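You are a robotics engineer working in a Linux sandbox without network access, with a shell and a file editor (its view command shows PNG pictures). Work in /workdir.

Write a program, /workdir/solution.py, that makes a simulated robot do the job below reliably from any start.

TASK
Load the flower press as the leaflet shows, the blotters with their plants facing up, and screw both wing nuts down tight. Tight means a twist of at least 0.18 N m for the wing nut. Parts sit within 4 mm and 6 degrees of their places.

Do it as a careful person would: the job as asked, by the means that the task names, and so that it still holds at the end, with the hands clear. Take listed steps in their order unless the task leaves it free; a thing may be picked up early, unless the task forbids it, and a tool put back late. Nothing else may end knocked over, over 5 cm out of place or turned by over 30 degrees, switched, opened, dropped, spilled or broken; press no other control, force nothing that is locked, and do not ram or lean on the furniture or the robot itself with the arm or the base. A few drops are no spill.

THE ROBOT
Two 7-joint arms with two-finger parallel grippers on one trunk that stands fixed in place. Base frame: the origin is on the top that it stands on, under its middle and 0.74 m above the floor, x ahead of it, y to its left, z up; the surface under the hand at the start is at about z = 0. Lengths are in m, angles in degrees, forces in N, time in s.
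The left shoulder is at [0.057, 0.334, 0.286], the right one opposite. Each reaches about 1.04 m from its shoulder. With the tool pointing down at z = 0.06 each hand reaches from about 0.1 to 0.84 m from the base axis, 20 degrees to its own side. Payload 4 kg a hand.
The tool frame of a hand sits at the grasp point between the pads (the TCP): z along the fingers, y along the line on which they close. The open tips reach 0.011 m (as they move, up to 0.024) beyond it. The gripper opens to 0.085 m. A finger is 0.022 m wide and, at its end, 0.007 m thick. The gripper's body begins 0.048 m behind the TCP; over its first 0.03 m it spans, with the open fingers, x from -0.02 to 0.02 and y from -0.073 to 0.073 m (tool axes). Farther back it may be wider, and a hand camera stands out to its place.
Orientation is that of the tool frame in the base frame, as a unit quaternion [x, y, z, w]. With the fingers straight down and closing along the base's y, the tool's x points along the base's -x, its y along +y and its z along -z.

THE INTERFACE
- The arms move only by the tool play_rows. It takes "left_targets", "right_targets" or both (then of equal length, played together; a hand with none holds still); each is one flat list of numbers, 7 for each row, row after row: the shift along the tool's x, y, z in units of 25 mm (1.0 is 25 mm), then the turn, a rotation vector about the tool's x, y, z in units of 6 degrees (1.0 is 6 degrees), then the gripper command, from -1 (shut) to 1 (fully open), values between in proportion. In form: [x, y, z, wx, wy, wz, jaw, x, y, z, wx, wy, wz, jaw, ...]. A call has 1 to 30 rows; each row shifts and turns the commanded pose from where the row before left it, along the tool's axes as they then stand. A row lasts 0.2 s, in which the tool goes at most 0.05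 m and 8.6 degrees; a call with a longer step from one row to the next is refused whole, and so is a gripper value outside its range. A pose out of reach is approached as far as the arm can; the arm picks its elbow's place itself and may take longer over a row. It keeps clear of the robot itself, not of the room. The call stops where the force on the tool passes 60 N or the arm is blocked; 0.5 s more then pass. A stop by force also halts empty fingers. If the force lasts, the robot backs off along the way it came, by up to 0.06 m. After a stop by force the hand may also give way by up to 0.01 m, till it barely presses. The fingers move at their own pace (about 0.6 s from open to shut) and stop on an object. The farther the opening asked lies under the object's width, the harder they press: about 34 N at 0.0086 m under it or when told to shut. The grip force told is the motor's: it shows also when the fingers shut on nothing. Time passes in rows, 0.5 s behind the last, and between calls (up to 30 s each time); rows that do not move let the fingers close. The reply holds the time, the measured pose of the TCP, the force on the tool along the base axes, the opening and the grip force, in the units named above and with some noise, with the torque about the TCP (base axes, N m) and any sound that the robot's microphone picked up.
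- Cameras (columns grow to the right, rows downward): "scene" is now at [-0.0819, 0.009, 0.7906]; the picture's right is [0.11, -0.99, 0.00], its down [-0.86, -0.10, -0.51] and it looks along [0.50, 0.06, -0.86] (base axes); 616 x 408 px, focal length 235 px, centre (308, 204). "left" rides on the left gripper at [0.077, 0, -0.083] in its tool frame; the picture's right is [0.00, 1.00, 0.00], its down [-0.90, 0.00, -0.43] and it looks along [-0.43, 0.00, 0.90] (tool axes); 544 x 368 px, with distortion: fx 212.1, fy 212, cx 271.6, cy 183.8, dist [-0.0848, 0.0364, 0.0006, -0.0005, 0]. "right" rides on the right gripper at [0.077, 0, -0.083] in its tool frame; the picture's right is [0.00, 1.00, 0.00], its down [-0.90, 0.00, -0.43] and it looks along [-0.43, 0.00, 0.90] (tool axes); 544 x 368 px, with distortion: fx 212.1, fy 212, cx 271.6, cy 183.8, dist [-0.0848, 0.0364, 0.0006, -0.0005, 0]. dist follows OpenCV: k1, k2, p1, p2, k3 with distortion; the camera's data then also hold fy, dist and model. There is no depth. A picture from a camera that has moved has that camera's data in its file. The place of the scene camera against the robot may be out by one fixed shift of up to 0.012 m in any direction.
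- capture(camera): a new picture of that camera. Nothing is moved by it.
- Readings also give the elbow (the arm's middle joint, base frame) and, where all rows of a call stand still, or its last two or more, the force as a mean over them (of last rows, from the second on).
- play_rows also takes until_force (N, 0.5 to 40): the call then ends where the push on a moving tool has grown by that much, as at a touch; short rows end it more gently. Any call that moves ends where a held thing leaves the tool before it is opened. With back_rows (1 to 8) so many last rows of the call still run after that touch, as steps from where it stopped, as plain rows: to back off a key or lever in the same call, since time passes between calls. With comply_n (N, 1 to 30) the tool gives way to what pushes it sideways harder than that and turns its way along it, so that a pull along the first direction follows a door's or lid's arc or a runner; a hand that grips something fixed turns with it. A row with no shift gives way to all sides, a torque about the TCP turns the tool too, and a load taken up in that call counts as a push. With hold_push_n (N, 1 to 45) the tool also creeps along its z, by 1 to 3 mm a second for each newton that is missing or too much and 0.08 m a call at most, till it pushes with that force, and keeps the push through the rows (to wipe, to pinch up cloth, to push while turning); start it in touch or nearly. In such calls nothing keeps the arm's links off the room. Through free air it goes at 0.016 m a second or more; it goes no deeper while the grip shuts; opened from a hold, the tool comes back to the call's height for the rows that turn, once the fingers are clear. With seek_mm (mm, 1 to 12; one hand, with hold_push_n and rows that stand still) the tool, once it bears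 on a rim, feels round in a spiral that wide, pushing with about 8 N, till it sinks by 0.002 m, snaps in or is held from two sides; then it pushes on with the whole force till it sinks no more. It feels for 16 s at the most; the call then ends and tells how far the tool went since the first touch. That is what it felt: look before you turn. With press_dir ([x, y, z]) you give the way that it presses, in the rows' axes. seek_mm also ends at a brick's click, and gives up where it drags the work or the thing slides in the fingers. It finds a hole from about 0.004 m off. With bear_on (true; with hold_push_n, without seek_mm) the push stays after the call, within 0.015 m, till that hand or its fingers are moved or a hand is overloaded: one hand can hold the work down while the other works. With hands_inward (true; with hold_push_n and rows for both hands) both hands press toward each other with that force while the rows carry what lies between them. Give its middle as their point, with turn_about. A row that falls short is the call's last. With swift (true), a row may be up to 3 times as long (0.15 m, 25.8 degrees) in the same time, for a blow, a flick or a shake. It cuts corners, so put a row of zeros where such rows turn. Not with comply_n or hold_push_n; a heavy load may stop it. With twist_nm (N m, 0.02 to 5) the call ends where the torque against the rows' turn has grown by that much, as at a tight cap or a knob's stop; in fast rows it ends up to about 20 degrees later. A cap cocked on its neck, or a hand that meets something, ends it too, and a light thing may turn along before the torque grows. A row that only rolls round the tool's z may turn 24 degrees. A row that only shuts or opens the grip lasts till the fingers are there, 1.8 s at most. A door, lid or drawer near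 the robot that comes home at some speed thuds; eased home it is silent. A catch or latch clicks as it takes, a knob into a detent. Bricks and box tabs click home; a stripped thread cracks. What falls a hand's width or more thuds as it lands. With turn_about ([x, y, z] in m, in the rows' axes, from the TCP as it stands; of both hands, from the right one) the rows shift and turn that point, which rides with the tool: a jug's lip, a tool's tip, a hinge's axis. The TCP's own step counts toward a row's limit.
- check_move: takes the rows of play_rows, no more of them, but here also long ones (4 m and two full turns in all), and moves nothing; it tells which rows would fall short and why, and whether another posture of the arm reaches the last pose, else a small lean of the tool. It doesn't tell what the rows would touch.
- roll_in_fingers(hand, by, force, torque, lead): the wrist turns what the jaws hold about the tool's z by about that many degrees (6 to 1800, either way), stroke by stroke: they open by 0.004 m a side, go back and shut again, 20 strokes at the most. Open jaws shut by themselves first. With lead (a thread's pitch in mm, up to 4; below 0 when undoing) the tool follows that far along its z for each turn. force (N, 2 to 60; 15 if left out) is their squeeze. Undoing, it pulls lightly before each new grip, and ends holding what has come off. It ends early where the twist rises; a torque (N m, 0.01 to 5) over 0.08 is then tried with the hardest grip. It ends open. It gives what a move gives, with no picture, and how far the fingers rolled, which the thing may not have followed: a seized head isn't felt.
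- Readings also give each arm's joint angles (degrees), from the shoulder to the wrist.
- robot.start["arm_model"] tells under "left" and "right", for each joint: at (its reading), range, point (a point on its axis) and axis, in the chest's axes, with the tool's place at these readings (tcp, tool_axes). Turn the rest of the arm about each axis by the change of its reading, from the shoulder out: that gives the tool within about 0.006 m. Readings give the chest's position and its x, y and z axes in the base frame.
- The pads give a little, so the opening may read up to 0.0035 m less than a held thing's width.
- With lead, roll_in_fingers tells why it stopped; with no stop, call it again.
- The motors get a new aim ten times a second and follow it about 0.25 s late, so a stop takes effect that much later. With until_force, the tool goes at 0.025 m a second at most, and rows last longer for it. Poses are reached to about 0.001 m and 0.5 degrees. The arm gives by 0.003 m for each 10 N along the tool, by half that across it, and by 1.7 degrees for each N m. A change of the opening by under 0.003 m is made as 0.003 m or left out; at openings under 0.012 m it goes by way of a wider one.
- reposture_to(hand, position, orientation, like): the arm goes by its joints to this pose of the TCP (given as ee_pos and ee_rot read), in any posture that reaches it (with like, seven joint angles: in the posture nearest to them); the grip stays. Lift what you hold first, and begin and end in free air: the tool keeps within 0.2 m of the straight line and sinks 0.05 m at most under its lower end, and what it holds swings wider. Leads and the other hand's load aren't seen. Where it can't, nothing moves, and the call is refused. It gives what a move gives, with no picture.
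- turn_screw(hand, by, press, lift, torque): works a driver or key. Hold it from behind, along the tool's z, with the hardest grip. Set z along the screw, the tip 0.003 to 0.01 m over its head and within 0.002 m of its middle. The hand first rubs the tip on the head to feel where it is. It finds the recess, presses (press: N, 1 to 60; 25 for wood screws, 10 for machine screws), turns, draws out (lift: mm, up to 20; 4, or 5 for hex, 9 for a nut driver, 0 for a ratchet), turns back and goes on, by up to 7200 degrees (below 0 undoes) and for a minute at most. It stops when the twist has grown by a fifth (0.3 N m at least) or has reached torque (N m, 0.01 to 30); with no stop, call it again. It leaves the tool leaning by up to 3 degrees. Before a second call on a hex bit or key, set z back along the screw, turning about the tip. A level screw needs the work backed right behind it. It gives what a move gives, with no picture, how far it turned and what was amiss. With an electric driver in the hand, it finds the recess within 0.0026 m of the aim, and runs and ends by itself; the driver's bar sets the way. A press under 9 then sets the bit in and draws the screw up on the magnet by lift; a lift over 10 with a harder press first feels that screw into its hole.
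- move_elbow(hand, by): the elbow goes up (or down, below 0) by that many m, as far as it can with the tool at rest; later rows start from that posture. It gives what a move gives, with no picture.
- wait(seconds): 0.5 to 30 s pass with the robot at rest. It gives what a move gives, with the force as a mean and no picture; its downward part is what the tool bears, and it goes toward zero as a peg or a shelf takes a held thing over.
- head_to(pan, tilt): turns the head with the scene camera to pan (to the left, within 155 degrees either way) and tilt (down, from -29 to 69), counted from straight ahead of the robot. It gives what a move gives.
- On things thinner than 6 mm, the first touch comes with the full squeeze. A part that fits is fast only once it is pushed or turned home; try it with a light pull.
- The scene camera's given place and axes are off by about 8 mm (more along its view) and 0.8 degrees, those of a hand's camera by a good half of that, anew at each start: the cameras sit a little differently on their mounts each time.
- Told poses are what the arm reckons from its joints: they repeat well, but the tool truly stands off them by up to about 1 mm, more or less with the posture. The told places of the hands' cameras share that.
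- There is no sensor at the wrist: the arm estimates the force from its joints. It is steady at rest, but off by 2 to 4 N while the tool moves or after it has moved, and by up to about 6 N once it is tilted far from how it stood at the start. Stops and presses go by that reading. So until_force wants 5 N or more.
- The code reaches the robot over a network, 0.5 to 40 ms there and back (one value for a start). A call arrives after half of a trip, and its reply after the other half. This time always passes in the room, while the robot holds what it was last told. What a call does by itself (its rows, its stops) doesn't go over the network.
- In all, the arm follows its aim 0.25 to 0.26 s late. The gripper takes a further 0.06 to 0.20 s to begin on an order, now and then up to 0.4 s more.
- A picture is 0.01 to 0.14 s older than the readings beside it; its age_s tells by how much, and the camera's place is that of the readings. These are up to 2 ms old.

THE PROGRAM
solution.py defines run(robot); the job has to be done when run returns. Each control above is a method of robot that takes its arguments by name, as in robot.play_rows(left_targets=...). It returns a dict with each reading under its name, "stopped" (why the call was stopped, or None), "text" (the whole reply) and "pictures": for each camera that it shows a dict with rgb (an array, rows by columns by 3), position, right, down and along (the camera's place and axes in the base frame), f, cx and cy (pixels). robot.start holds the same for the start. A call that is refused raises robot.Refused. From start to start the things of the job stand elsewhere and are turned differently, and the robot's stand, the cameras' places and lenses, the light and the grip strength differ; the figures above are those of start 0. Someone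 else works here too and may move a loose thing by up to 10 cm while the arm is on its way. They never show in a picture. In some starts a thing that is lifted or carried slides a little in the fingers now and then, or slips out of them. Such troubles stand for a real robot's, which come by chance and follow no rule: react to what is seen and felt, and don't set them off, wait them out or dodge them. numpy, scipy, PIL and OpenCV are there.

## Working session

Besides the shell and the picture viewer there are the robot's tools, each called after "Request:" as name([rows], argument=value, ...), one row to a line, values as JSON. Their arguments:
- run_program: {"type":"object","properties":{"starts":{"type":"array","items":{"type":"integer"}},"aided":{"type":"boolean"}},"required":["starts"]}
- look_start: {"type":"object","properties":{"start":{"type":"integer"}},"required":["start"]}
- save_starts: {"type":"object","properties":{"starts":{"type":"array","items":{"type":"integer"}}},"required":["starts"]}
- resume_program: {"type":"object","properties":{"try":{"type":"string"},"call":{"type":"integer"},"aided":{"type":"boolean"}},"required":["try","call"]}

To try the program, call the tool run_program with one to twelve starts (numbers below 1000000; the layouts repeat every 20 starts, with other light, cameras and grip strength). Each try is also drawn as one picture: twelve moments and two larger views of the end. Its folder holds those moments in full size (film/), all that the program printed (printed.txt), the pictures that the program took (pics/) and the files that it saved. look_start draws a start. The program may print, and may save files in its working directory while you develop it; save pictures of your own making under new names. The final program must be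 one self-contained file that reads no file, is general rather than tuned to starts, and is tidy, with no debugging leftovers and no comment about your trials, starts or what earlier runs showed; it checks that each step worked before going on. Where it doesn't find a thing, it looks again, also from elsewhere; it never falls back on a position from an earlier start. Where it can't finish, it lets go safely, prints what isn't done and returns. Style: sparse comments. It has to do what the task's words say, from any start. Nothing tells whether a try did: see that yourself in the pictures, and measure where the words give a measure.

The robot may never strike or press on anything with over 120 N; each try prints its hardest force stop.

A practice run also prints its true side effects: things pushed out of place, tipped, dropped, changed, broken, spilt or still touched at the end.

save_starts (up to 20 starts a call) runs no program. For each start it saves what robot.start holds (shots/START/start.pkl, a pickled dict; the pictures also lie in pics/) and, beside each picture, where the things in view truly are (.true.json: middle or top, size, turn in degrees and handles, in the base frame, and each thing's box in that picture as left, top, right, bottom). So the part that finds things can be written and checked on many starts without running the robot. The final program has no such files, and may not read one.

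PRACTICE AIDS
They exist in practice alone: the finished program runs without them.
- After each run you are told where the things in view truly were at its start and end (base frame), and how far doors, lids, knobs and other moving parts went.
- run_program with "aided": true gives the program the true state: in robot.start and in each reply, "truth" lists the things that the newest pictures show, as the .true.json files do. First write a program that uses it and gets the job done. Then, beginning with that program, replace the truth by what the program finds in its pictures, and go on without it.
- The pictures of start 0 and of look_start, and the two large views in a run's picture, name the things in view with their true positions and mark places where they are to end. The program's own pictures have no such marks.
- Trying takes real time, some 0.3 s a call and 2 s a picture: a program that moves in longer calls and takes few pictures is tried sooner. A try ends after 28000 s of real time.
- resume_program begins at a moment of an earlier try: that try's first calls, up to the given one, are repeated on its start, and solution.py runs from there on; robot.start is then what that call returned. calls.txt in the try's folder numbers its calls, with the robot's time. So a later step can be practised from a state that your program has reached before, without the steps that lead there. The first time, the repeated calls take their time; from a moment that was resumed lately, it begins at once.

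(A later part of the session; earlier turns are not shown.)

```bash
cd /workdir/dev && sed -n 1,420p p4.py
```

```text
# ---------------------------------------------------------------- holds

@dataclass
class Hold:
    tool: np.ndarray  # in the thing's frame
    width: float
    wide: float  # the opening with which the fingers go round the thing
    tight: float  # the opening asked for to grip it
    spare: float  # by which the fingers may stay short and still grip
    cost: float

    def holds_at(self, gap):
        return max((self.width + self.tight) / 2, self.width - 0.0035) < gap < self.width + 0.002


LEANS = (0, 10, -10, 20, -20, 30, -30, 40, -40)


def by_tips(point, yaw, lean, width):
    """A tool pose with the lowest corner of the fingertips at the height of this point."""
    rise = 0.011 * abs(np.sin(np.radians(lean)))
    return shift(z=rise) @ pointing_down(point, yaw, lean) @ shift(z=-tip_reach(width))


def sheet_holds(kind, pose, floor):
    """Holds by the long edges: between the rails of a rest, or beyond them where the middle is crowded."""
    width, depth = 2 * SHEET_HALF[1], min(THICKNESS[kind] + 0.0045, 0.011)
    squeeze = 0.0045 if kind == 'top board' else 0.003
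    for along, yaw, lean in product((0, 12, -12, 24, -24, 40, -40, 72, -72), (0, 180), LEANS):
        tool = by_tips((along / 1000, 0, -depth), yaw, lean, width)
        lowest = min(apply(pose @ tool, fingertips(gap))[:, 2].min() for gap in (width, width + 0.006))
        lift = max(floor + 0.0003 - lowest, 0)
        firm = lift == 0 and tilt_of(pose) < 3
        yield Hold(shift(z=lift) @ tool, width, width + 0.006, width - squeeze, max(0.005 - lift, 0.002),
                   abs(lean) / 15 + min((along / 30) ** 2, 4) * (1 if firm else 4))


def nut_holds():
    """Holds by the hub, or else across the wings."""
    for yaw, lean in product((0, 180, 90, 270), LEANS):
        back = apply(turn(z=yaw), (0.008 * lean / 40, 0, 0))
        if yaw % 180 == 0:
            tool = by_tips(back + (0, 0, 0.003), yaw, lean, HUB_WIDTH)
            yield Hold(tool, HUB_WIDTH, 0.024, 0.0, 0.0025, abs(lean) / 15)
        else:
            tool = by_tips(back + (0, 0, 0.006), yaw, lean, WING_SPAN)
            yield Hold(tool, WING_SPAN, WING_SPAN + 0.008, WING_SPAN - 0.007, 0.004, abs(lean) / 15 + 3)


def fallen_nut_holds():
    """Holds across the wings, with the lower corners of the fingertips."""
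    wings = apply(ON_ITS_SIDE, (0, 0, 0.0138))[1]
    for yaw, lean in ((-90, -10), (-90, -20), (-90, -30), (90, 45), (90, 55)):
        ahead = 0.011 * np.cos(np.radians(lean)) - 0.003 * (1 - abs(lean) / 45)
        tool = inverse(ON_ITS_SIDE) @ by_tips((0, wings + ahead, 0.0002), yaw, lean, WING_SPAN)
        yield Hold(tool, WING_SPAN, WING_SPAN + 0.008, WING_SPAN - 0.006, 0.002, abs(lean) / 30)


def holds(kind, pose, floor):
    if kind in THICKNESS:
        return sheet_holds(kind, pose, floor)
    return fallen_nut_holds() if has_fallen(pose) else nut_holds()


def has_fallen(pose):
    return tilt_of(pose) > 90


def nearly_upright(pose, view):
    """Poses over bare table from which a fallen nut settles on its foot when it is let go."""
    spots = [shift(*place(pose)[:2], 0.006) @ offset for offset in feel_round(0.06) + feel_round(0.12)[1:]]
    bare = [spot for spot in spots[1:] if view.share('table', apply(spot, square_grid(0.03, 0.005))) > 0.9]
    return [spot @ turn(z=yaw) @ turn(x=32) for spot in bare[:5] or spots[:1] for yaw in range(0, 360, 30)]


def corners(kind):
    if kind in THICKNESS:
        return np.vstack([box(x, SHEET_HALF[1], -THICKNESS[kind], 0) for x in (0.04, SHEET_HALF[0])])
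    return box(WING_SPAN / 2, 0.009, 0, 0.018)


def feel_round(step):
    """Offsets to try one after the other: none, then on a ring."""
    return [shift()] + [shift(*apply(turn(z=angle), (step, 0, 0))) for angle in (0, 180, 60, 240, 120, 300)]


# ---------------------------------------------------------------- the job

@dataclass
class Carry:
    """A thing in a hand: where it sits in the tool's frame, where it was taken and where it is to go."""
    arm: Arm
    kind: str
    hold: Hold
    seat: np.ndarray
    source: np.ndarray
    target: np.ndarray


class Job:
    def __init__(self, robot):
        self.robot, self.room = robot, Room()
        self.arms = [Arm(robot, side, self.room) for side in ('left', 'right')]
        self.views = []
        self.level = FRAME_TOP
        self.carry = None
        self.wings = {}  # the bearing of each nut that is on its bolt
        self.astray = None  # where a thing was left that is not in its place
        self.spoiled = []  # grasps that failed in this step
        self.setbacks = 0

    def use(self, arm):
        for other in self.arms:
            if other is not arm:
                other.park()

    def overviews(self):
        """New pictures of the table, first from the head and then from the hands."""
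        self.use(None)
        for pan in (0, 30):
            self.robot.head_to(pan=pan, tilt=60)
            self.views.append(View(self.robot.capture(camera='scene')['pictures']['scene']))
            yield self.views[-1]
        middle = shift(0.4) if self.room.press is None else self.room.press
        for arm in sorted(self.arms, key=lambda arm: apart(shift(*arm.shoulder), middle)):
            for swing, radius in ((0, 0.4), (35, 0.45), (-35, 0.45), (0, 0.58), (-65, 0.35)):
                pose = arm.overlook(min(bearing(place(middle) - arm.shoulder) + swing, 100), radius)
                if arm.strain([pose], OPEN) < 1:
                    self.use(arm)
                    arm.travel(pose)
                    self.views.append(arm.look())
                    yield self.views[-1]

    def find_press(self):
        for view in self.overviews():
            for press in view.scan(SHAPES['press'], shift(0.3), 0.8, 0.65)[:1]:
                self.room.press = press
                for leaflet in view.scan(SHAPES['leaflet'], press, 0.4, 0.8)[:1]:
                    self.room.leaflet = fit([view], SHAPES['leaflet'], leaflet, LEVEL, (12, 8, 4))[0]
                for arm in self.arms:
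                    self.calibrate(arm)
                if self.workers():
                    return
        raise Setback('the press is not to be seen')

    def calibrate(self, arm):
        """Find the press and the true mount of the hand's camera together, from four sides."""
        poses = []
        for roll, aside, height in ((-120, 0.05, 0.13), (-40, -0.05, 0.16), (40, 0.05, 0.16), (120, -0.05, 0.13)):
            above = pointing_down((*place(self.room.press)[:2], height), bearing(place(self.room.press) - arm.shoulder) + roll)
            poses += [pose for pose in (above @ shift(y=y) for y in (aside, -aside, 0))
                      if arm.strain([pose], OPEN) < 2.5][:1]
        if len(poses) < 3:
            return
        self.use(arm)
        views, arm.opening = [], 0
        for pose in poses:
            if arm.can_reach(pose):
                arm.travel(pose)
                views.append(arm.look())
        if len(views) < 3:
            return
        guess, = views[0].scan(SHAPES['press'], self.room.press, 0.06)[:1] or [self.room.press]
        press, agreement = fit(views, SHAPES['press'], guess, LEVEL, (20, 10, 5, 3, 2), (8, 8, 8, 0.7, 0.7, 0.7))
        if agreement > 0.7:
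            arm.mount, arm.press = views[0].mount, press
            aside = shift(y=np.median([view.finger_middle() for view in views]))
            arm.middle, arm.aim = arm.middle @ aside, arm.aim @ aside
            if self.room.leaflet is not None:
                leaflet = shift(*place(press) - place(self.room.press)) @ self.room.leaflet
                self.room.leaflet = fit(views, SHAPES['leaflet'], leaflet, (3, 5, 0, 0, 0, 1), (8, 4))[0]
            self.room.press = press

    def workers(self):
        return [arm for arm in self.arms if arm.press is not None]

    def choose(self, kind, pose, targets, view):
        """The easiest way for one arm to take a thing from this pose to one of its targets in the press."""
        if has_fallen(pose):
            targets = inverse(self.room.press) @ nearly_upright(pose, view)
        options = []
        for hold in holds(kind, pose, self.level if apart(pose, self.room.press) < 0.02 else 0):
            grasp = pose @ hold.tool
            cost = hold.cost + 3 * sum(apart(grasp, other) < 0.008 for other in self.spoiled)
            if view is not None:
                cost += 6 * view.clutter(apply(grasp, fingertips(hold.wide)))
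                cost += 14 * view.clutter(apply(grasp, finger_backs(hold.wide)))
            for arm in self.workers():
                taking = cost + 0.5 * arm.parked - 0.5 * arm.is_over(grasp)
                taking += arm.strain([grasp, shift(z=0.09) @ grasp], hold.wide)
                for target in targets if taking < np.inf else ():
                    giving = arm.press @ target @ hold.tool
                    total = taking + arm.strain([giving, shift(z=0.07) @ giving], hold.wide)
                    options.append((total, Carry(arm, kind, hold, inverse(hold.tool), grasp, arm.press @ target)))
        for total, carry in sorted(options, key=lambda option: option[0])[:60]:
            ends = carry.source, carry.target @ carry.hold.tool
            if total < np.inf:
                self.use(carry.arm)
                if all(carry.arm.can_reach(shift(z=0.07) @ end, end) for end in ends):
                    return carry
        raise Setback(f'the {kind} is out of reach')

    def take(self, kind, pose, targets):
        """Lift the thing that lies about here, following it if it is moved. False if it is not there."""
        view, agreement = None, 0
        for count in range(10):
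            carry = self.choose(kind, pose, targets, view)
            arm, above = carry.arm, shift(z=0.09 if kind in THICKNESS else 0.045) @ carry.source
            if agreement > 0.75 - 0.03 * count and (arm.is_over(carry.source) or count > 3):
                if not self.grasp(carry, pose):
                    self.spoiled.append(carry.source)
                    arm.rise(0.03)
                elif has_fallen(pose):
                    self.stand_up()
                    pose = shift(*place(carry.target))
                    above = pointing_down(place(pose) + (0, 0, 0.08), swing_and_yaw(arm.aim)[1])
                else:
                    return True
            arm.opening = OPEN
            arm.travel(above)
            view = arm.look()
            found, agreement = locate(view, kind, pose)
            if found is None:
                arm.travel(arm.high_over(above))
                found, _ = locate(arm.look(), kind, pose)
            if found is None:
                break
            pose = found
        return False

    def grasp(self, carry, pose):
        """Close the fingers on the thing and lift it, provided that it still lies in this pose."""
        arm, kind, hold = carry.arm, carry.kind, carry.hold
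        if not arm.is_over(carry.source):
            arm.travel(shift(z=0.06) @ carry.source)
        arm.opening = hold.wide
        arm.settle(shift(z=0.025) @ carry.source)
        now, agreement = fit([arm.look()], SHAPES[kind], pose, LEVEL, (3, 3, 2))
        if agreement < 0.5 or apart(now, pose) > 0.002:
            return False
        if not arm.lower(carry.source):
            if np.linalg.norm(place(arm.pose) - place(carry.source)) > hold.spare:
                return False
            arm.line(shift(z=0.0005) @ arm.pose)
        arm.grip(hold.tight)
        if not hold.holds_at(arm.gap) or arm.read('gripper_force') < 3.5:
            arm.grip(min(max(hold.wide, arm.gap + 0.006), OPEN))
            return False
        carry.seat = inverse(arm.pose) @ pose
        carry.seat[1, 3] = 0
        self.carry, arm.load = carry, apply(carry.seat, corners(kind))
        arm.rise(0.03, 0.006)
        self.check_hold()
        return True

    def stand_up(self):
        carry, arm = self.carry, self.carry.arm
        tool = carry.target @ inverse(carry.seat)
        tool = shift(z=max(0.001 - apply(tool, fingertips(WING_SPAN))[:, 2].min(), 0)) @ tool
        arm.travel(shift(z=0.03) @ tool)
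        arm.lower(tool)
        self.let_go()

    def sightings(self, kind):
        """Places where a thing of this kind may lie, beginning where the last one went astray."""
        if self.astray is not None:
            yield shift(*place(self.astray)[:2], 0.045) @ turn(z=bearing(self.astray[:, 0]))
        for view in chain(self.views[::-1], self.overviews()):
            if self.room.leaflet is not None:
                view.blank(apply(self.room.leaflet, STAND))
            for side in self.wings:
                view.blank(apply(self.room.press, disc(0.025, [0.04, 0.07], side * BOLT_X)))
            for spot in view.scan(SHAPES[kind], self.room.press, 0.55):
                if kind in THICKNESS:
                    pose = spot @ shift(z=REST_TOP + THICKNESS[kind])
                else:
                    pose = spot @ turn(z=bearing(place(self.room.press) - place(spot)))
                for seen in self.views:
                    seen.blank(apply(pose, corners(kind) + np.sign(corners(kind)) * (0.015, 0.015, 0)))
                yield pose

    def fetch(self, kind, targets):
        for pose in self.sightings(kind):
            try:
                if self.take(kind, pose, targets):
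                    self.astray = None
                    return self.carry
            except Setback:
                self.back_off()
        raise Setback(f'no {kind} is to be seen within reach')

    def let_go(self):
        arm = self.carry.arm
        arm.grip(self.carry.hold.wide + 0.005)
        self.carry, arm.load = None, np.empty((0, 3))
        arm.rise(0.06, 0.012)

    def back_off(self):
        """Put back whatever is held and free the hands."""
        if self.carry is not None:
            arm = self.carry.arm
            arm.rest()
            with suppress(Setback):
                self.check_hold()
                arm.travel(shift(z=0.05) @ self.carry.source)
                arm.lower(shift(z=0.001) @ self.carry.source)
                self.spoiled.append(self.carry.source)
            self.astray = arm.pose @ self.carry.seat
            self.let_go()
        for arm in self.arms:
            if arm.pose[2, 3] < arm.TRAVEL_HEIGHT:
                arm.grip(min(max(arm.opening, arm.gap + 0.008), OPEN))
                arm.rise(0.06)
            arm.opening = OPEN

    def check_hold(self):
        if not self.carry.hold.holds_at(self.carry.arm.gap):
            raise Setback(f'the {self.carry.kind} slipped out of the fingers')

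    def reseat(self):
        """Look how the sheet now sits in the fingers."""
        carry = self.carry
        view, shape = carry.arm.look(), SHAPES[carry.kind]
        self.check_hold()
        before = view.tool @ carry.seat
        fits = [fit([view], shape, before, GRIPPED, (3, 2))]
        if fits[0][1] < 0.8:
            for along, pitch, reaches in product(range(-15, 16, 3), (-6, -2, 2, 6), ((3, 2), (12, 6, 3, 2))):
                fits.append(fit([view], shape, before @ turn(y=pitch) @ shift(along / 1000), GRIPPED, reaches))
        pose, agreement = best_of(fits)
        carry.seat = inverse(view.tool) @ pose
        if agreement < 0.55 or (np.abs(rotation_of(carry.hold.tool @ carry.seat)) > (4, 14, 2.5)).any():
            raise Setback(f'the {carry.kind} sits badly in the fingers')

    def sits_still(self):
        view = self.carry.arm.look()
        self.check_hold()
        return shows(view, self.carry.kind, view.tool @ self.carry.seat, GRIPPED, 0.0015)

    def thread_sheet(self):
        """Bring the held sheet down over both bolts until the fingertips are just clear of the stack."""
        carry, arm = self.carry, self.carry.arm

        def at(underside):
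            lift = underside + THICKNESS[carry.kind] - carry.target[2, 3]
            return shift(z=lift) @ carry.target @ offset @ inverse(carry.seat)

        for count, offset in enumerate([shift(), *feel_round(0.0015)]):
            arm.rise(max(0.11 - (arm.aim @ carry.seat)[2, 3], 0.02), 0.015)
            self.reseat()
            arm.travel(at(BOLT_TOP + 0.015))
            if not (count or self.sits_still()):
                continue
            arm.settle(at(BOLT_TOP + 0.004))
            self.check_hold()
            if arm.lower(at(BOLT_TOP - 0.009)) and self.sits_still():
                tips = apply(arm.aim, fingertips(carry.hold.width))[:, 2].min()
                arm.lower(shift(z=self.level + 0.001 - min(tips, BOLT_TOP - 0.009)) @ arm.aim)
                return
            arm.rise(0.02, 0.005)
        raise Setback(f'the {carry.kind} does not go onto the bolts')

    def on_top(self, kind):
        """Whether a sheet of this kind lies in its place on the stack; in doubt, seen from a second side."""
        options = []
        for arm, flip in product(self.workers(), (0, 180)):
            pose = pointing_down((*place(arm.press)[:2], 0.13), bearing(arm.press[:, 0]) + flip)
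            way = np.linalg.norm(rotation_of(inverse(arm.aim) @ pose)) / 60
            options.append((arm.strain([pose], OPEN) + 5 * arm.parked + way, arm, pose))
        options.sort(key=lambda option: option[0])
        for _, arm, pose in options[:2 if options[1][0] < np.inf else 1]:
            self.use(arm)
            arm.opening = OPEN
            arm.travel(pose)
            view, due = arm.look(), arm.press @ shift(z=self.level + THICKNESS[kind])
            if not view.matches(kind, due):
                break
            if shows(view, kind, due, STACKED, 0.0035):
                return True
        return False

    def lay(self, kind):
        if not (self.setbacks and self.on_top(kind)):
            self.fetch(kind, [shift(z=self.level + THICKNESS[kind]) @ turn(z=flip) for flip in (0, 180)])
            self.thread_sheet()
            self.let_go()
            if not self.on_top(kind):
                self.astray = self.room.press
                raise Setback(f'the {kind} does not lie in its place')
        self.level += THICKNESS[kind]

    def start_nut(self, side):
        """Set a nut onto a bolt; where it catches, it sinks until the threads meet."""
        targets = [shift(side * BOLT_X, 0, THREAD_START) @ turn(z=yaw) for yaw in range(0, 360, 30)]
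        carry = self.fetch('wing nut', targets)
        arm = carry.arm
        arm.travel(shift(z=0.045) @ carry.target @ inverse(carry.seat))
        # A nut that misses at first may have slid in the fingers, so it is gripped anew before feeling round.
        for offset in feel_round(0.0015) if self.setbacks else [shift()]:
            home = carry.target @ offset @ inverse(carry.seat)
            arm.settle(shift(z=BOLT_TOP - THREAD_START + 0.004) @ home, 0.0003)
            self.check_hold()
            arm.lower(shift(z=-0.0005) @ home)
            if (arm.pose @ carry.seat)[2, 3] < (BOLT_TOP + THREAD_START) / 2:
                self.wings[side] = bearing(carry.target[:, 0])
                self.let_go()
                return
            arm.rise(0.006, 0.006)
        raise Setback('the wing nut does not go onto the bolt')

    def nut_height(self, arm, side):
        """Look how high the nut's foot stands on its bolt."""
        view = arm.look()
        due = shift(*apply(arm.press, (side * BOLT_X, 0, (self.level + THREAD_START) / 2))) @ turn(z=self.wings[side])
        pose, agreement = fit([view], SHAPES['wing nut'], due, THREADED, (3, 3, 2))
        if agreement < 0.6 and view.share('brass yellow', apply(due, disc(HUB_WIDTH / 2, [0.002, 0.01]))) < 0.3:
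            del self.wings[side]
            raise Setback('the wing nut is not on its bolt')
        return pose[2, 3]
```

```bash
cd /workdir/dev && sed -n '421,$p' p4.py; cat dbg.py chaos.py
```

```text
    def tighten(self, side):
        """Turn a nut in half turns until its wings twist back and pry at the softly closed fingers."""
        def at(arm, roll):
            spot = apply(arm.press, (side * BOLT_X, 0, foot + 0.0035 + tip_reach(HUB_WIDTH)))
            return pointing_down(spot, bearing(spot - arm.shoulder) + roll)

        def swing(first, last, **limits):
            rolls = np.linspace(first, last, int(abs(last - first) / 7.6) + 2)[1:]
            arm.play([at(arm, roll) for roll in rolls], **limits)
            arm.rest()
            return arm.roll(arm.aim)

        def tight():
            return arm.gap > HUB_WIDTH + 0.0035 or (pried() and arm.read('gripper_force') > 19)

        def pried():
            return arm.gap > HUB_WIDTH + 0.0007

        foot, done = THREAD_START, False
        arm = min(self.workers(), key=lambda arm: 0.5 * arm.parked
                  + arm.strain([at(arm, roll) for roll in (-90, 0, 90)], ROUND_WINGS))
        roll = wrap(self.wings[side] - bearing(at(arm, 20)[:, 0]), 180) + 20
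        self.use(arm)
        arm.opening = ROUND_WINGS
        arm.travel(shift(z=0.05) @ at(arm, roll))
        foot = np.clip(self.nut_height(arm, side) + 0.003, self.level, THREAD_START)
        arm.settle(shift(z=0.025) @ at(arm, roll))
        if not arm.lower(at(arm, roll)):
            raise Setback('something is in the way of the fingers at the wing nut')
        for _ in range(40):
            arm.grip(HUB_WIDTH - 0.003)
            roll = swing(roll, -70, twist_nm=0.6)
            for _ in range(8):
                if pried() and not tight():
                    roll = swing(roll, roll - 7, twist_nm=0.6)
            self.wings[side], done = bearing(arm.pose[:, 0]) + 28, tight()
            if done:
                break
            if roll < -60:
                arm.grip(ROUND_WINGS)
                foot = max(foot - PITCH / 2, self.level)
                roll = swing(roll, roll + 195)
        arm.grip(ROUND_WINGS)
        arm.rise(0.05)
        if self.nut_height(arm, side) > self.level + 0.003 or not done:
            raise Setback('the wing nut is not down tight')

    def screw(self, side):
        if side not in self.wings:
            self.start_nut(side)
        self.tighten(side)

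    def attempt(self, step, *what):
        self.spoiled, self.astray = [], None
        for self.setbacks in range(6):
            try:
                return step(*what)
            except (Setback, self.robot.Refused) as setback:
                print(f'Setback: {setback}')
                self.back_off()
        raise Setback('giving up')


def run(robot):
    job = Job(robot)
    steps = [('find the press', job.find_press)]
    steps += [(f'lay the {kind} (layer {number})', job.lay, kind) for number, kind in enumerate(LAYERS, 1)]
    steps += [(f'screw down the {name} wing nut', job.screw, side) for name, side in (('first', -1), ('second', 1))]
    try:
        while steps:
            job.attempt(*steps[0][1:])
            steps.pop(0)
    except Setback:
        print('Not done: ' + '; '.join(name for name, *_ in steps))
    else:
        print('The press is loaded and both wing nuts are tight.')
    with suppress(Setback):
        job.use(None)


# ================= development logging (not part of the final program)
import pickle as _pk, time as _time, traceback as _tb
np.set_printoptions(precision=2, suppress=True, linewidth=200)
_log = open('log.txt', 'w'); _S = dict(n=0, t=0, truth=[], pics=[])
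def _six(p): return np.r_[place(p) * 1000, rotation_of(p)]
def _L(*a): print('%6.1f' % _S['t'], *a, file=_log, flush=True)
def _pp(p): return None if p is None else '(%.1f %.1f %.1f yaw %.1f tilt %.1f)' % (*place(p) * 1000, bearing(p[:, 0]), tilt_of(p))
def _tp(p): return '(%.1f %.1f %.1f yaw %.1f lean %.1f)' % (*place(p) * 1000, swing_and_yaw(p)[1], 180 - tilt_of(p))
def _wrap(owner, name, before=None, after=None):
    g = owner is None; f = globals()[name] if g else getattr(owner, name)
    def w(*a, **k):
        if before: before(*a, **k)
        try: r = f(*a, **k)
        except Setback as e: _L('  SETBACK in', name, e); raise
        if after: after(r, *a, **k)
        return r
    globals().__setitem__(name, w) if g else setattr(owner, name, w)
class _Robot:
    def __init__(s, r): s.r = r; s.start = r.start; s.Refused = r.Refused
    def __getattr__(s, n):
        def f(**k):
            r = getattr(s.r, n)(**k); _S['n'] += 1; _S['t'] = r.get('t', _S['t'])
            if r.get('truth'): _S['truth'] = r['truth']
            if r.get('stopped') or (n != 'move_elbow' and 'out of reach' in r.get('text', '')) or 'fall short' in r.get('text', '') or any(w in r.get('text', '') for w in ('sound', 'thud', 'crack', 'hear')) or n == 'reposture_to':
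                _L('   call', _S['n'], n, r.get('stopped'), '|', ' '.join(l for l in r['text'].split('\n') if not l.startswith(('left_', 'right_', 'chest', 'head', 't:')))[:330])
            if n == 'capture': _S['last'] = r['pictures'][k['camera']]
            return r
        return f
def _saw(r, v, picture, mount=np.eye(4), table_colour=None, tool=None):
    v.number = len(_S['pics']); _S['pics'].append(dict(picture=picture, mount=mount, tool=tool, truth=_S['truth'], call=_S['n']))
def _near(p):
    T = [t for t in _S['truth'] if 'rest' not in t['name'] and 'bottom' not in t['name']]
    if p is None or not T: return ''
    t = min(T, key=lambda t: np.linalg.norm(t['centre'] - place(p))); return 'TRUE %s %s yaw %s tilt %s z %s' % (t['name'], t['centre'] , t['yaw'], t['tilt'], t['foot_top_z'])
_wrap(View, '__init__', after=_saw)
_wrap(Arm, 'look', after=lambda v, a: _L('  look', v.number, a.side, _tp(a.pose), 'gap', a.gap, 'j', a.read('joint angles'), 'call', _S['n'], _near(a.pose @ shift(z=0.018)) if a.opening == 0 and a.press is not None else ''))
_wrap(Arm, 'lower', after=lambda r, a, g, *k: _L('  lower', r, _tp(a.pose), 'miss', _six(inverse(g) @ a.pose), 'F', a.read('wrist_force')))
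_wrap(Arm, 'grip', after=lambda r, a, o: _S.get('quiet') or _L('  grip %.4f' % o, a.gap, a.read('gripper_force')))
_wrap(Arm, 'play', after=lambda r, a, p, **k: 'twist_nm' in k and _L('  stroke', r, 'roll %.0f z %.1f' % (a.roll(a.pose), a.pose[2, 3] * 1000), 'gap', a.gap, 'grip', a.read('gripper_force'), 'M', a.read('moment'), 'F', a.read('wrist_force'), 'j', a.read('joint angles')))
_wrap(None, 'locate', after=lambda r, v, k, *a: _L('  locate', k, _pp(r[0]), 'q %.2f' % r[1], _near(r[0])))
_wrap(None, 'fit', after=lambda r, v, s, p, *a, **k: (_S.__setitem__('fit', (r, v, s, p)), s is SHAPES['press'] and _S.__setitem__('pq', round(r[1], 2))))
_wrap(Job, 'calibrate', after=lambda r, j, a: _L('calibrated', a.side, _S.get('pq'), _pp(a.press), _six(a.mount), 'leaflet', _pp(j.room.leaflet)))
_wrap(Job, 'choose', after=lambda c, j, k, p, *a: _L('  choose', c.arm.side, 'for', _pp(p), 'grasp', _tp(c.source), 'roll %.0f' % c.arm.roll(c.source), 'give roll %.0f' % c.arm.roll(c.target @ c.hold.tool), 'cost %.1f' % c.hold.cost))
_wrap(Job, 'reseat', before=lambda j: _S.__setitem__('seat', j.carry.seat), after=lambda r, j: _L('  reseat', _six(inverse(_S['seat']) @ j.carry.seat), _near(j.carry.arm.pose @ j.carry.seat)))
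_wrap(None, 'shows', after=lambda r, v, k, d, *a: _L('  shows', r, 'q %.2f' % _S['fit'][0][1], _six(inverse(d) @ _S['fit'][0][0])))
_wrap(Job, 'grasp', after=lambda r, j, c, p: _L('  grasp', c.kind, r, 'q %.2f' % _S['fit'][0][1], _six(inverse(p) @ _S['fit'][0][0])))
_wrap(View, 'share', after=lambda r, *a: _S.__setitem__('share', r))
_wrap(Job, 'nut_height', after=lambda r, *a: _L('  nut_height %.1f q %.2f' % (r * 1000, _S['fit'][0][1])))
_wrap(View, 'finger_middle', after=lambda r, v: _L('  middle %.2f' % (r * 1000)))
_wrap(Job, 'on_top', after=lambda r, j, k: _L('  on_top', k, r, 'q %.2f' % _S['fit'][0][1]))
_wrap(Job, 'attempt', before=lambda j, s, *w: _L('STEP', *w, 'call', _S['n']))
_wrap(Job, 'back_off', before=lambda j: _L('BACK OFF'))
for _n in ('lay', 'screw', 'take'): _wrap(Job, _n)
_run = run
def run(robot):
    try: _run(_Robot(robot))
    except Exception: _L(_tb.format_exc()); print(_tb.format_exc()[-900:])
    _pk.dump(_S['pics'], open('views.pkl', 'wb')); print('t', _S['t'], 'calls', _S['n'], 'pics', len(_S['pics']))
import random as _rd
_C = dict(done=set(), left=None, job=None, key=None)
_att = Job.attempt
def _attempt(j, step, *what):
    _C.update(job=j, key=(j.level, what), left=None)
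    return _att(j, step, *what)
Job.attempt = _attempt
_pl = Arm.play
def _play(a, poses, **k):
    j = _C['job']
    if j and j.carry and j.carry.arm is a and not k and _C.get('travel') and list(_C['n']).count(_C['key']) < CHAOS.get(j.carry.kind, 0) and j.carry.hold.width != WING_SPAN:
        _C['n'].append(_C['key']); i = _rd.randrange(len(poses)); o = a.opening
        if i > 2: _pl(a, poses[:i - 2])
        rows = a.rows(poses[max(i - 2, 0):i + 2]); v = rows[a.side + '_targets']
        for r in range(min(i, 2), len(v) // 7): v[7 * r + 6] = (a.gap + 0.008) / OPEN * 2 - 1
        a.state = a.robot.play_rows(**rows); a.aim = a.pose; a.rest(); a.grip(o)
        _L('CHAOS drop', j.carry.kind, 'row', i, 'of', len(poses), _tp(a.pose)); a.state = {**a.state, 'stopped': 'left'}
        return False
    return _pl(a, poses, **k)
Arm.play = _play
_tv = Arm.travel
def _travel(a, g):
    _C['travel'] = True
    try: _tv(a, g)
    finally: _C['travel'] = False
Arm.travel = _travel
_run2 = run
def run(robot):
    _C['n'] = []; _rd.seed(float(robot.start['pictures']['scene']['f']))
    Job.tighten = lambda j, s: None
    _run2(robot)
CHAOS = {'card': 1, 'daisy blotter': 1, 'fern blotter': 1, 'top board': 1, 'wing nut': 2}
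```

Request:
run_program(starts=[14,15,16,17,19,4], aided=true)

```text
start 14: the program ran to its end; ended at 900 s after 584 calls; force stops 0; side effects: none; picture: runs/024_start14/film.png
truly, at the start (base frame, m): corrugated card middle [0.585, 0.502, 0.016], turned -111.0 degrees; daisy blotter middle [0.306, 0.109, 0.016], turned -129.0 degrees; corrugated card middle [0.375, 0.052, 0.016], turned -129.0 degrees; fern blotter middle [0.669, 0.47, 0.016], turned -111.0 degrees; corrugated card middle [0.236, 0.166, 0.016], turned -129.0 degrees; press top board middle [0.389, 0.538, 0.006], turned 81.0 degrees; wing nut middle [0.347, 0.336, 0.009], turned -78.0 degrees; wing nut middle [0.55, 0.142, 0.009], turned 139.0 degrees; sheet rest middle [0.306, 0.109, 0.007], turned -129.0 degrees; six-sided mold tube middle [0.187, -0.018, 0.038], turned -143.0 degrees; round mold tube middle [0.233, -0.12, 0.038], turned -135.0 degrees; flower press leaflet middle [0.645, 0.019, 0.133], turned -136.0 degrees; square mold tube middle [0.134, -0.085, 0.038], turned -123.0 degrees; press bottom board middle [0.523, 0.269, 0.032], turned -135.0 degrees; sheet rest middle [0.669, 0.47, 0.007], turned -111.0 degrees
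truly, at the end (base frame, m): corrugated card middle [0.522, 0.268, 0.033], turned -135.0 degrees; daisy blotter middle [0.522, 0.268, 0.022], turned -135.0 degrees; corrugated card middle [0.522, 0.268, 0.019], turned -136.0 degrees; fern blotter middle [0.522, 0.268, 0.029], turned -135.0 degrees; corrugated card middle [0.522, 0.268, 0.026], turned -135.0 degrees; press top board middle [0.522, 0.268, 0.041], turned 45.0 degrees; wing nut middle [0.573, 0.318, 0.056], turned -108.0 degrees; wing nut middle [0.473, 0.219, 0.056], turned 83.0 degrees; candle mold leaflet middle [0.204, -0.423, 0.133], turned -135.0 degrees; wick pin middle [-0.067, -0.421, 0.052], turned -135.0 degrees
The press is loaded and both wing nuts are tight.
t 900.4 calls 584 pics 54

start 15: the program ran to its end; ended at 935 s after 587 calls; force stops 0; side effects: none; picture: runs/024_start15/film.png
truly, at the start (base frame, m): corrugated card middle [0.264, 0.697, 0.016], turned -101.0 degrees; daisy blotter middle [0.205, 0.168, 0.016], turned -92.0 degrees; corrugated card middle [0.295, 0.164, 0.016], turned -92.0 degrees; fern blotter middle [0.352, 0.68, 0.016], turned -101.0 degrees; corrugated card middle [0.115, 0.171, 0.016], turned -92.0 degrees; press top board middle [0.441, 0.662, 0.02], turned -101.0 degrees; wing nut middle [0.377, 0.439, 0.009], turned -83.0 degrees; wing nut middle [0.407, 0.374, 0.009], turned -100.0 degrees; round mold tube middle [0.35, -0.07, 0.038], turned -90.0 degrees; six-sided mold tube middle [0.245, -0.03, 0.038], turned -98.0 degrees; square mold tube middle [0.255, -0.115, 0.038], turned -78.0 degrees; sheet rest middle [0.352, 0.68, 0.007], turned -101.0 degrees; sheet rest middle [0.205, 0.168, 0.007], turned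 -92.0 degrees; flower press leaflet middle [0.54, 0.34, 0.133], turned -88.0 degrees; press bottom board middle [0.28, 0.41, 0.032], turned -90.0 degrees; candle mold leaflet middle [0.544, -0.305, 0.133], turned -90.0 degrees
truly, at the end (base frame, m): corrugated card middle [0.279, 0.41, 0.033], turned -90.0 degrees; daisy blotter middle [0.279, 0.409, 0.022], turned 89.0 degrees; corrugated card middle [0.279, 0.409, 0.019], turned 89.0 degrees; corrugated card middle [0.279, 0.408, 0.026], turned 90.0 degrees; press top board middle [0.279, 0.409, 0.041], turned -90.0 degrees; wing nut middle [0.28, 0.34, 0.056], turned 100.0 degrees; wing nut middle [0.281, 0.48, 0.056], turned 127.0 degrees; sheet rest middle [0.352, 0.68, 0.007], turned -101.0 degrees; ark mast middle [0.05, 1.025, 0.068], turned -90.0 degrees; wick pin middle [0.35, -0.495, 0.052], turned -90.0 degrees
The press is loaded and both wing nuts are tight.
t 935.0 calls 587 pics 54

start 16: the program ran to its end; ended at 915 s after 584 calls; force stops 0; side effects: none; picture: runs/024_start16/film.png
truly, at the start (base frame, m): corrugated card middle [0.586, 0.51, 0.016], turned -117.0 degrees; daisy blotter middle [0.333, 0.09, 0.016], turned -129.0 degrees; corrugated card middle [0.403, 0.033, 0.016], turned -129.0 degrees; fern blotter middle [0.666, 0.469, 0.016], turned -117.0 degrees; corrugated card middle [0.263, 0.146, 0.016], turned -129.0 degrees; press top board middle [0.548, 0.626, 0.006], turned -140.0 degrees; wing nut middle [0.387, 0.313, 0.009], turned -163.0 degrees; wing nut middle [0.507, 0.121, 0.009], turned 67.0 degrees; sheet rest middle [0.333, 0.09, 0.007], turned -129.0 degrees; six-sided mold tube middle [0.187, -0.018, 0.038], turned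 -143.0 degrees; round mold tube middle [0.233, -0.12, 0.038], turned -135.0 degrees; square mold tube middle [0.134, -0.085, 0.038], turned -123.0 degrees; sheet rest middle [0.666, 0.469, 0.007], turned -117.0 degrees; flower press leaflet middle [0.703, 0.099, 0.133], turned -134.0 degrees; press bottom board middle [0.523, 0.269, 0.032], turned -135.0 degrees
truly, at the end (base frame, m): corrugated card middle [0.524, 0.27, 0.033], turned -135.0 degrees; daisy blotter middle [0.524, 0.27, 0.022], turned -135.0 degrees; fern blotter middle [0.524, 0.269, 0.029], turned -136.0 degrees; corrugated card middle [0.524, 0.269, 0.026], turned 45.0 degrees; press top board middle [0.524, 0.27, 0.041], turned -135.0 degrees; wing nut middle [0.474, 0.22, 0.056], turned 92.0 degrees; wing nut middle [0.573, 0.318, 0.056], turned 81.0 degrees; candle mold leaflet middle [0.204, -0.423, 0.133], turned -135.0 degrees; wick pin middle [-0.067, -0.421, 0.052], turned -135.0 degrees
The press is loaded and both wing nuts are tight.
t 914.6 calls 584 pics 51

start 17: the program ran to its end; ended at 992 s after 636 calls; force stops 0; side effects: none; picture: runs/024_start17/film.png
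truly, at the start (base frame, m): corrugated card middle [0.198, 0.298, 0.016], turned -98.0 degrees; daisy blotter middle [0.303, -0.248, 0.016], turned -75.0 degrees; corrugated card middle [0.39, -0.225, 0.016], turned -75.0 degrees; fern blotter middle [0.287, 0.286, 0.016], turned -98.0 degrees; corrugated card middle [0.216, -0.271, 0.016], turned -75.0 degrees; press top board middle [0.376, 0.273, 0.02], turned -98.0 degrees; wing nut middle [0.43, 0.073, 0.009], turned -93.0 degrees; sheet rest middle [0.303, -0.248, 0.007], turned -75.0 degrees; round mold tube middle [0.4, -0.47, 0.038], turned -90.0 degrees; flower press leaflet middle [0.588, -0.034, 0.133], turned -87.0 degrees; six-sided mold tube middle [0.295, -0.43, 0.038], turned -98.0 degrees; press bottom board middle [0.33, 0.01, 0.032], turned -90.0 degrees; square mold tube middle [0.305, -0.515, 0.038], turned -78.0 degrees; sheet rest middle [0.287, 0.286, 0.007], turned -98.0 degrees
truly, at the end (base frame, m): corrugated card middle [0.33, 0.01, 0.026], turned -91.0 degrees; daisy blotter middle [0.33, 0.011, 0.022], turned -90.0 degrees; corrugated card middle [0.329, 0.011, 0.019], turned -90.0 degrees; fern blotter middle [0.33, 0.011, 0.029], turned -91.0 degrees; corrugated card middle [0.33, 0.011, 0.033], turned -90.0 degrees; press top board middle [0.331, 0.011, 0.041], turned -90.0 degrees; wing nut middle [0.33, 0.08, 0.056], turned -105.0 degrees; wing nut middle [0.33, -0.06, 0.056], turned 42.0 degrees; mast stand middle [0.1, 0.625, 0.011], turned -90.0 degrees; cabin roof middle [0.215, 0.68, 0.027], turned -90.0 degrees; purple peg doll middle [-0.03, 0.655, 0.027], turned -180.0 degrees; blue peg doll middle [-0.03, 0.735, 0.027], turned -180.0 degrees; wooden giraffe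 middle [0.04, 0.868, 0.042], turned -88.0 degrees; wick bar middle [0.225, -0.725, 0.007], turned -87.0 degrees; wooden sheep middle [-0.035, 0.889, 0.02], turned -97.0 degrees; ark leaflet middle [0.394, 0.8, 0.133], turned -90.0 degrees
The press is loaded and both wing nuts are tight.
t 992.0 calls 636 pics 60

start 19: the program ran to its end; ended at 1246 s after 839 calls; force stops 0; side effects: none; picture: runs/024_start19/film.png
truly, at the start (base frame, m): corrugated card middle [0.198, 0.246, 0.016], turned -87.0 degrees; daisy blotter middle [0.272, -0.241, 0.016], turned -111.0 degrees; corrugated card middle [0.356, -0.274, 0.016], turned -111.0 degrees; fern blotter middle [0.287, 0.251, 0.016], turned -87.0 degrees; corrugated card middle [0.188, -0.209, 0.016], turned -111.0 degrees; press top board middle [0.411, 0.233, 0.02], turned -79.0 degrees; wing nut middle [0.446, 0.109, 0.009], turned -152.0 degrees; wing nut middle [0.428, -0.049, 0.009], turned 134.0 degrees; flower press leaflet middle [0.588, 0.004, 0.133], turned -89.0 degrees; press bottom board middle [0.33, 0.01, 0.032], turned -90.0 degrees; sheet rest middle [0.272, -0.241, 0.007], turned -111.0 degrees; sheet rest middle [0.287, 0.251, 0.007], turned -87.0 degrees; six-sided mold tube middle [0.295, -0.43, 0.038], turned -98.0 degrees; round mold tube middle [0.4, -0.47, 0.038], turned -90.0 degrees; square mold tube middle [0.305, -0.515, 0.038], turned -78.0 degrees
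truly, at the end (base frame, m): corrugated card middle [0.198, 0.246, 0.019], turned -87.0 degrees; daisy blotter middle [0.2, 0.223, 0.016], turned -87.0 degrees; corrugated card middle [0.329, 0.01, 0.019], turned -90.0 degrees; corrugated card middle [0.33, 0.012, 0.026], turned -90.0 degrees; press top board middle [0.331, 0.012, 0.034], turned -90.0 degrees; wing nut middle [0.33, -0.06, 0.056], turned 119.0 degrees; wing nut middle [0.33, 0.08, 0.056], turned 149.0 degrees; mast stand middle [0.1, 0.625, 0.011], turned -90.0 degrees; cabin roof middle [0.215, 0.68, 0.027], turned -90.0 degrees; purple peg doll middle [-0.03, 0.655, 0.027], turned -180.0 degrees; blue peg doll middle [-0.03, 0.735, 0.027], turned -180.0 degrees; wick bar middle [0.225, -0.725, 0.007], turned -87.0 degrees; ark leaflet middle [0.394, 0.8, 0.133], turned -90.0 degrees; square mold tube middle [0.305, -0.515, 0.038], turned -78.0 degrees; six-sided mold tube middle [0.295, -0.43, 0.038], turned -98.0 degrees
Setback: the move was stopped
Setback: the card sits badly in the fingers
Setback: the card sits badly in the fingers
Setback: the card sits badly in the fingers
Setback: the top board slipped out of the fingers
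The press is loaded and both wing nuts are tight.
t 1246.3 calls 839 pics 84

start 4: the program ran to its end; ended at 1027 s after 634 calls; force stops 0; side effects: none; picture: runs/024_start4/film.png
truly, at the start (base frame, m): corrugated card middle [0.238, 0.283, 0.016], turned -84.0 degrees; daisy blotter middle [0.307, -0.252, 0.016], turned -102.0 degrees; corrugated card middle [0.395, -0.271, 0.016], turned -102.0 degrees; fern blotter middle [0.327, 0.291, 0.016], turned -84.0 degrees; corrugated card middle [0.219, -0.234, 0.016], turned -102.0 degrees; press top board middle [0.396, 0.271, 0.02], turned -75.0 degrees; wing nut middle [0.104, -0.085, 0.009], turned -147.0 degrees; wing nut middle [0.192, -0.037, 0.009], turned 153.0 degrees; flower press leaflet middle [0.591, 0.063, 0.133], turned -89.0 degrees; round mold tube middle [0.4, -0.47, 0.038], turned -90.0 degrees; sheet rest middle [0.307, -0.252, 0.007], turned -102.0 degrees; six-sided mold tube middle [0.295, -0.43, 0.038], turned -98.0 degrees; press bottom board middle [0.33, 0.01, 0.032], turned -90.0 degrees; square mold tube middle [0.305, -0.515, 0.038], turned -78.0 degrees; sheet rest middle [0.328, 0.291, 0.007], turned -84.0 degrees
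truly, at the end (base frame, m): corrugated card middle [0.33, 0.009, 0.033], turned -90.0 degrees; daisy blotter middle [0.329, 0.009, 0.022], turned -90.0 degrees; corrugated card middle [0.33, 0.009, 0.019], turned -90.0 degrees; fern blotter middle [0.331, 0.009, 0.029], turned -90.0 degrees; corrugated card middle [0.33, 0.01, 0.026], turned -89.0 degrees; press top board middle [0.33, 0.01, 0.041], turned -90.0 degrees; wing nut middle [0.33, 0.08, 0.056], turned -123.0 degrees; wing nut middle [0.33, -0.06, 0.056], turned 43.0 degrees; ark mast middle [0.1, 0.625, 0.068], turned -90.0 degrees; mast stand middle [0.1, 0.625, 0.011], turned -90.0 degrees; cabin roof middle [0.215, 0.68, 0.027], turned -90.0 degrees; purple peg doll middle [-0.03, 0.655, 0.027], turned 180.0 degrees; wick bar middle [0.225, -0.725, 0.007], turned -87.0 degrees; ark leaflet middle [0.394, 0.8, 0.133], turned -90.0 degrees; square mold tube middle [0.305, -0.515, 0.038], turned -78.0 degrees; six-sided mold tube middle [0.295, -0.43, 0.038], turned -98.0 degrees
Setback: the fern blotter does not lie in its place
The press is loaded and both wing nuts are tight.
t 1027.2 calls 634 pics 57
```

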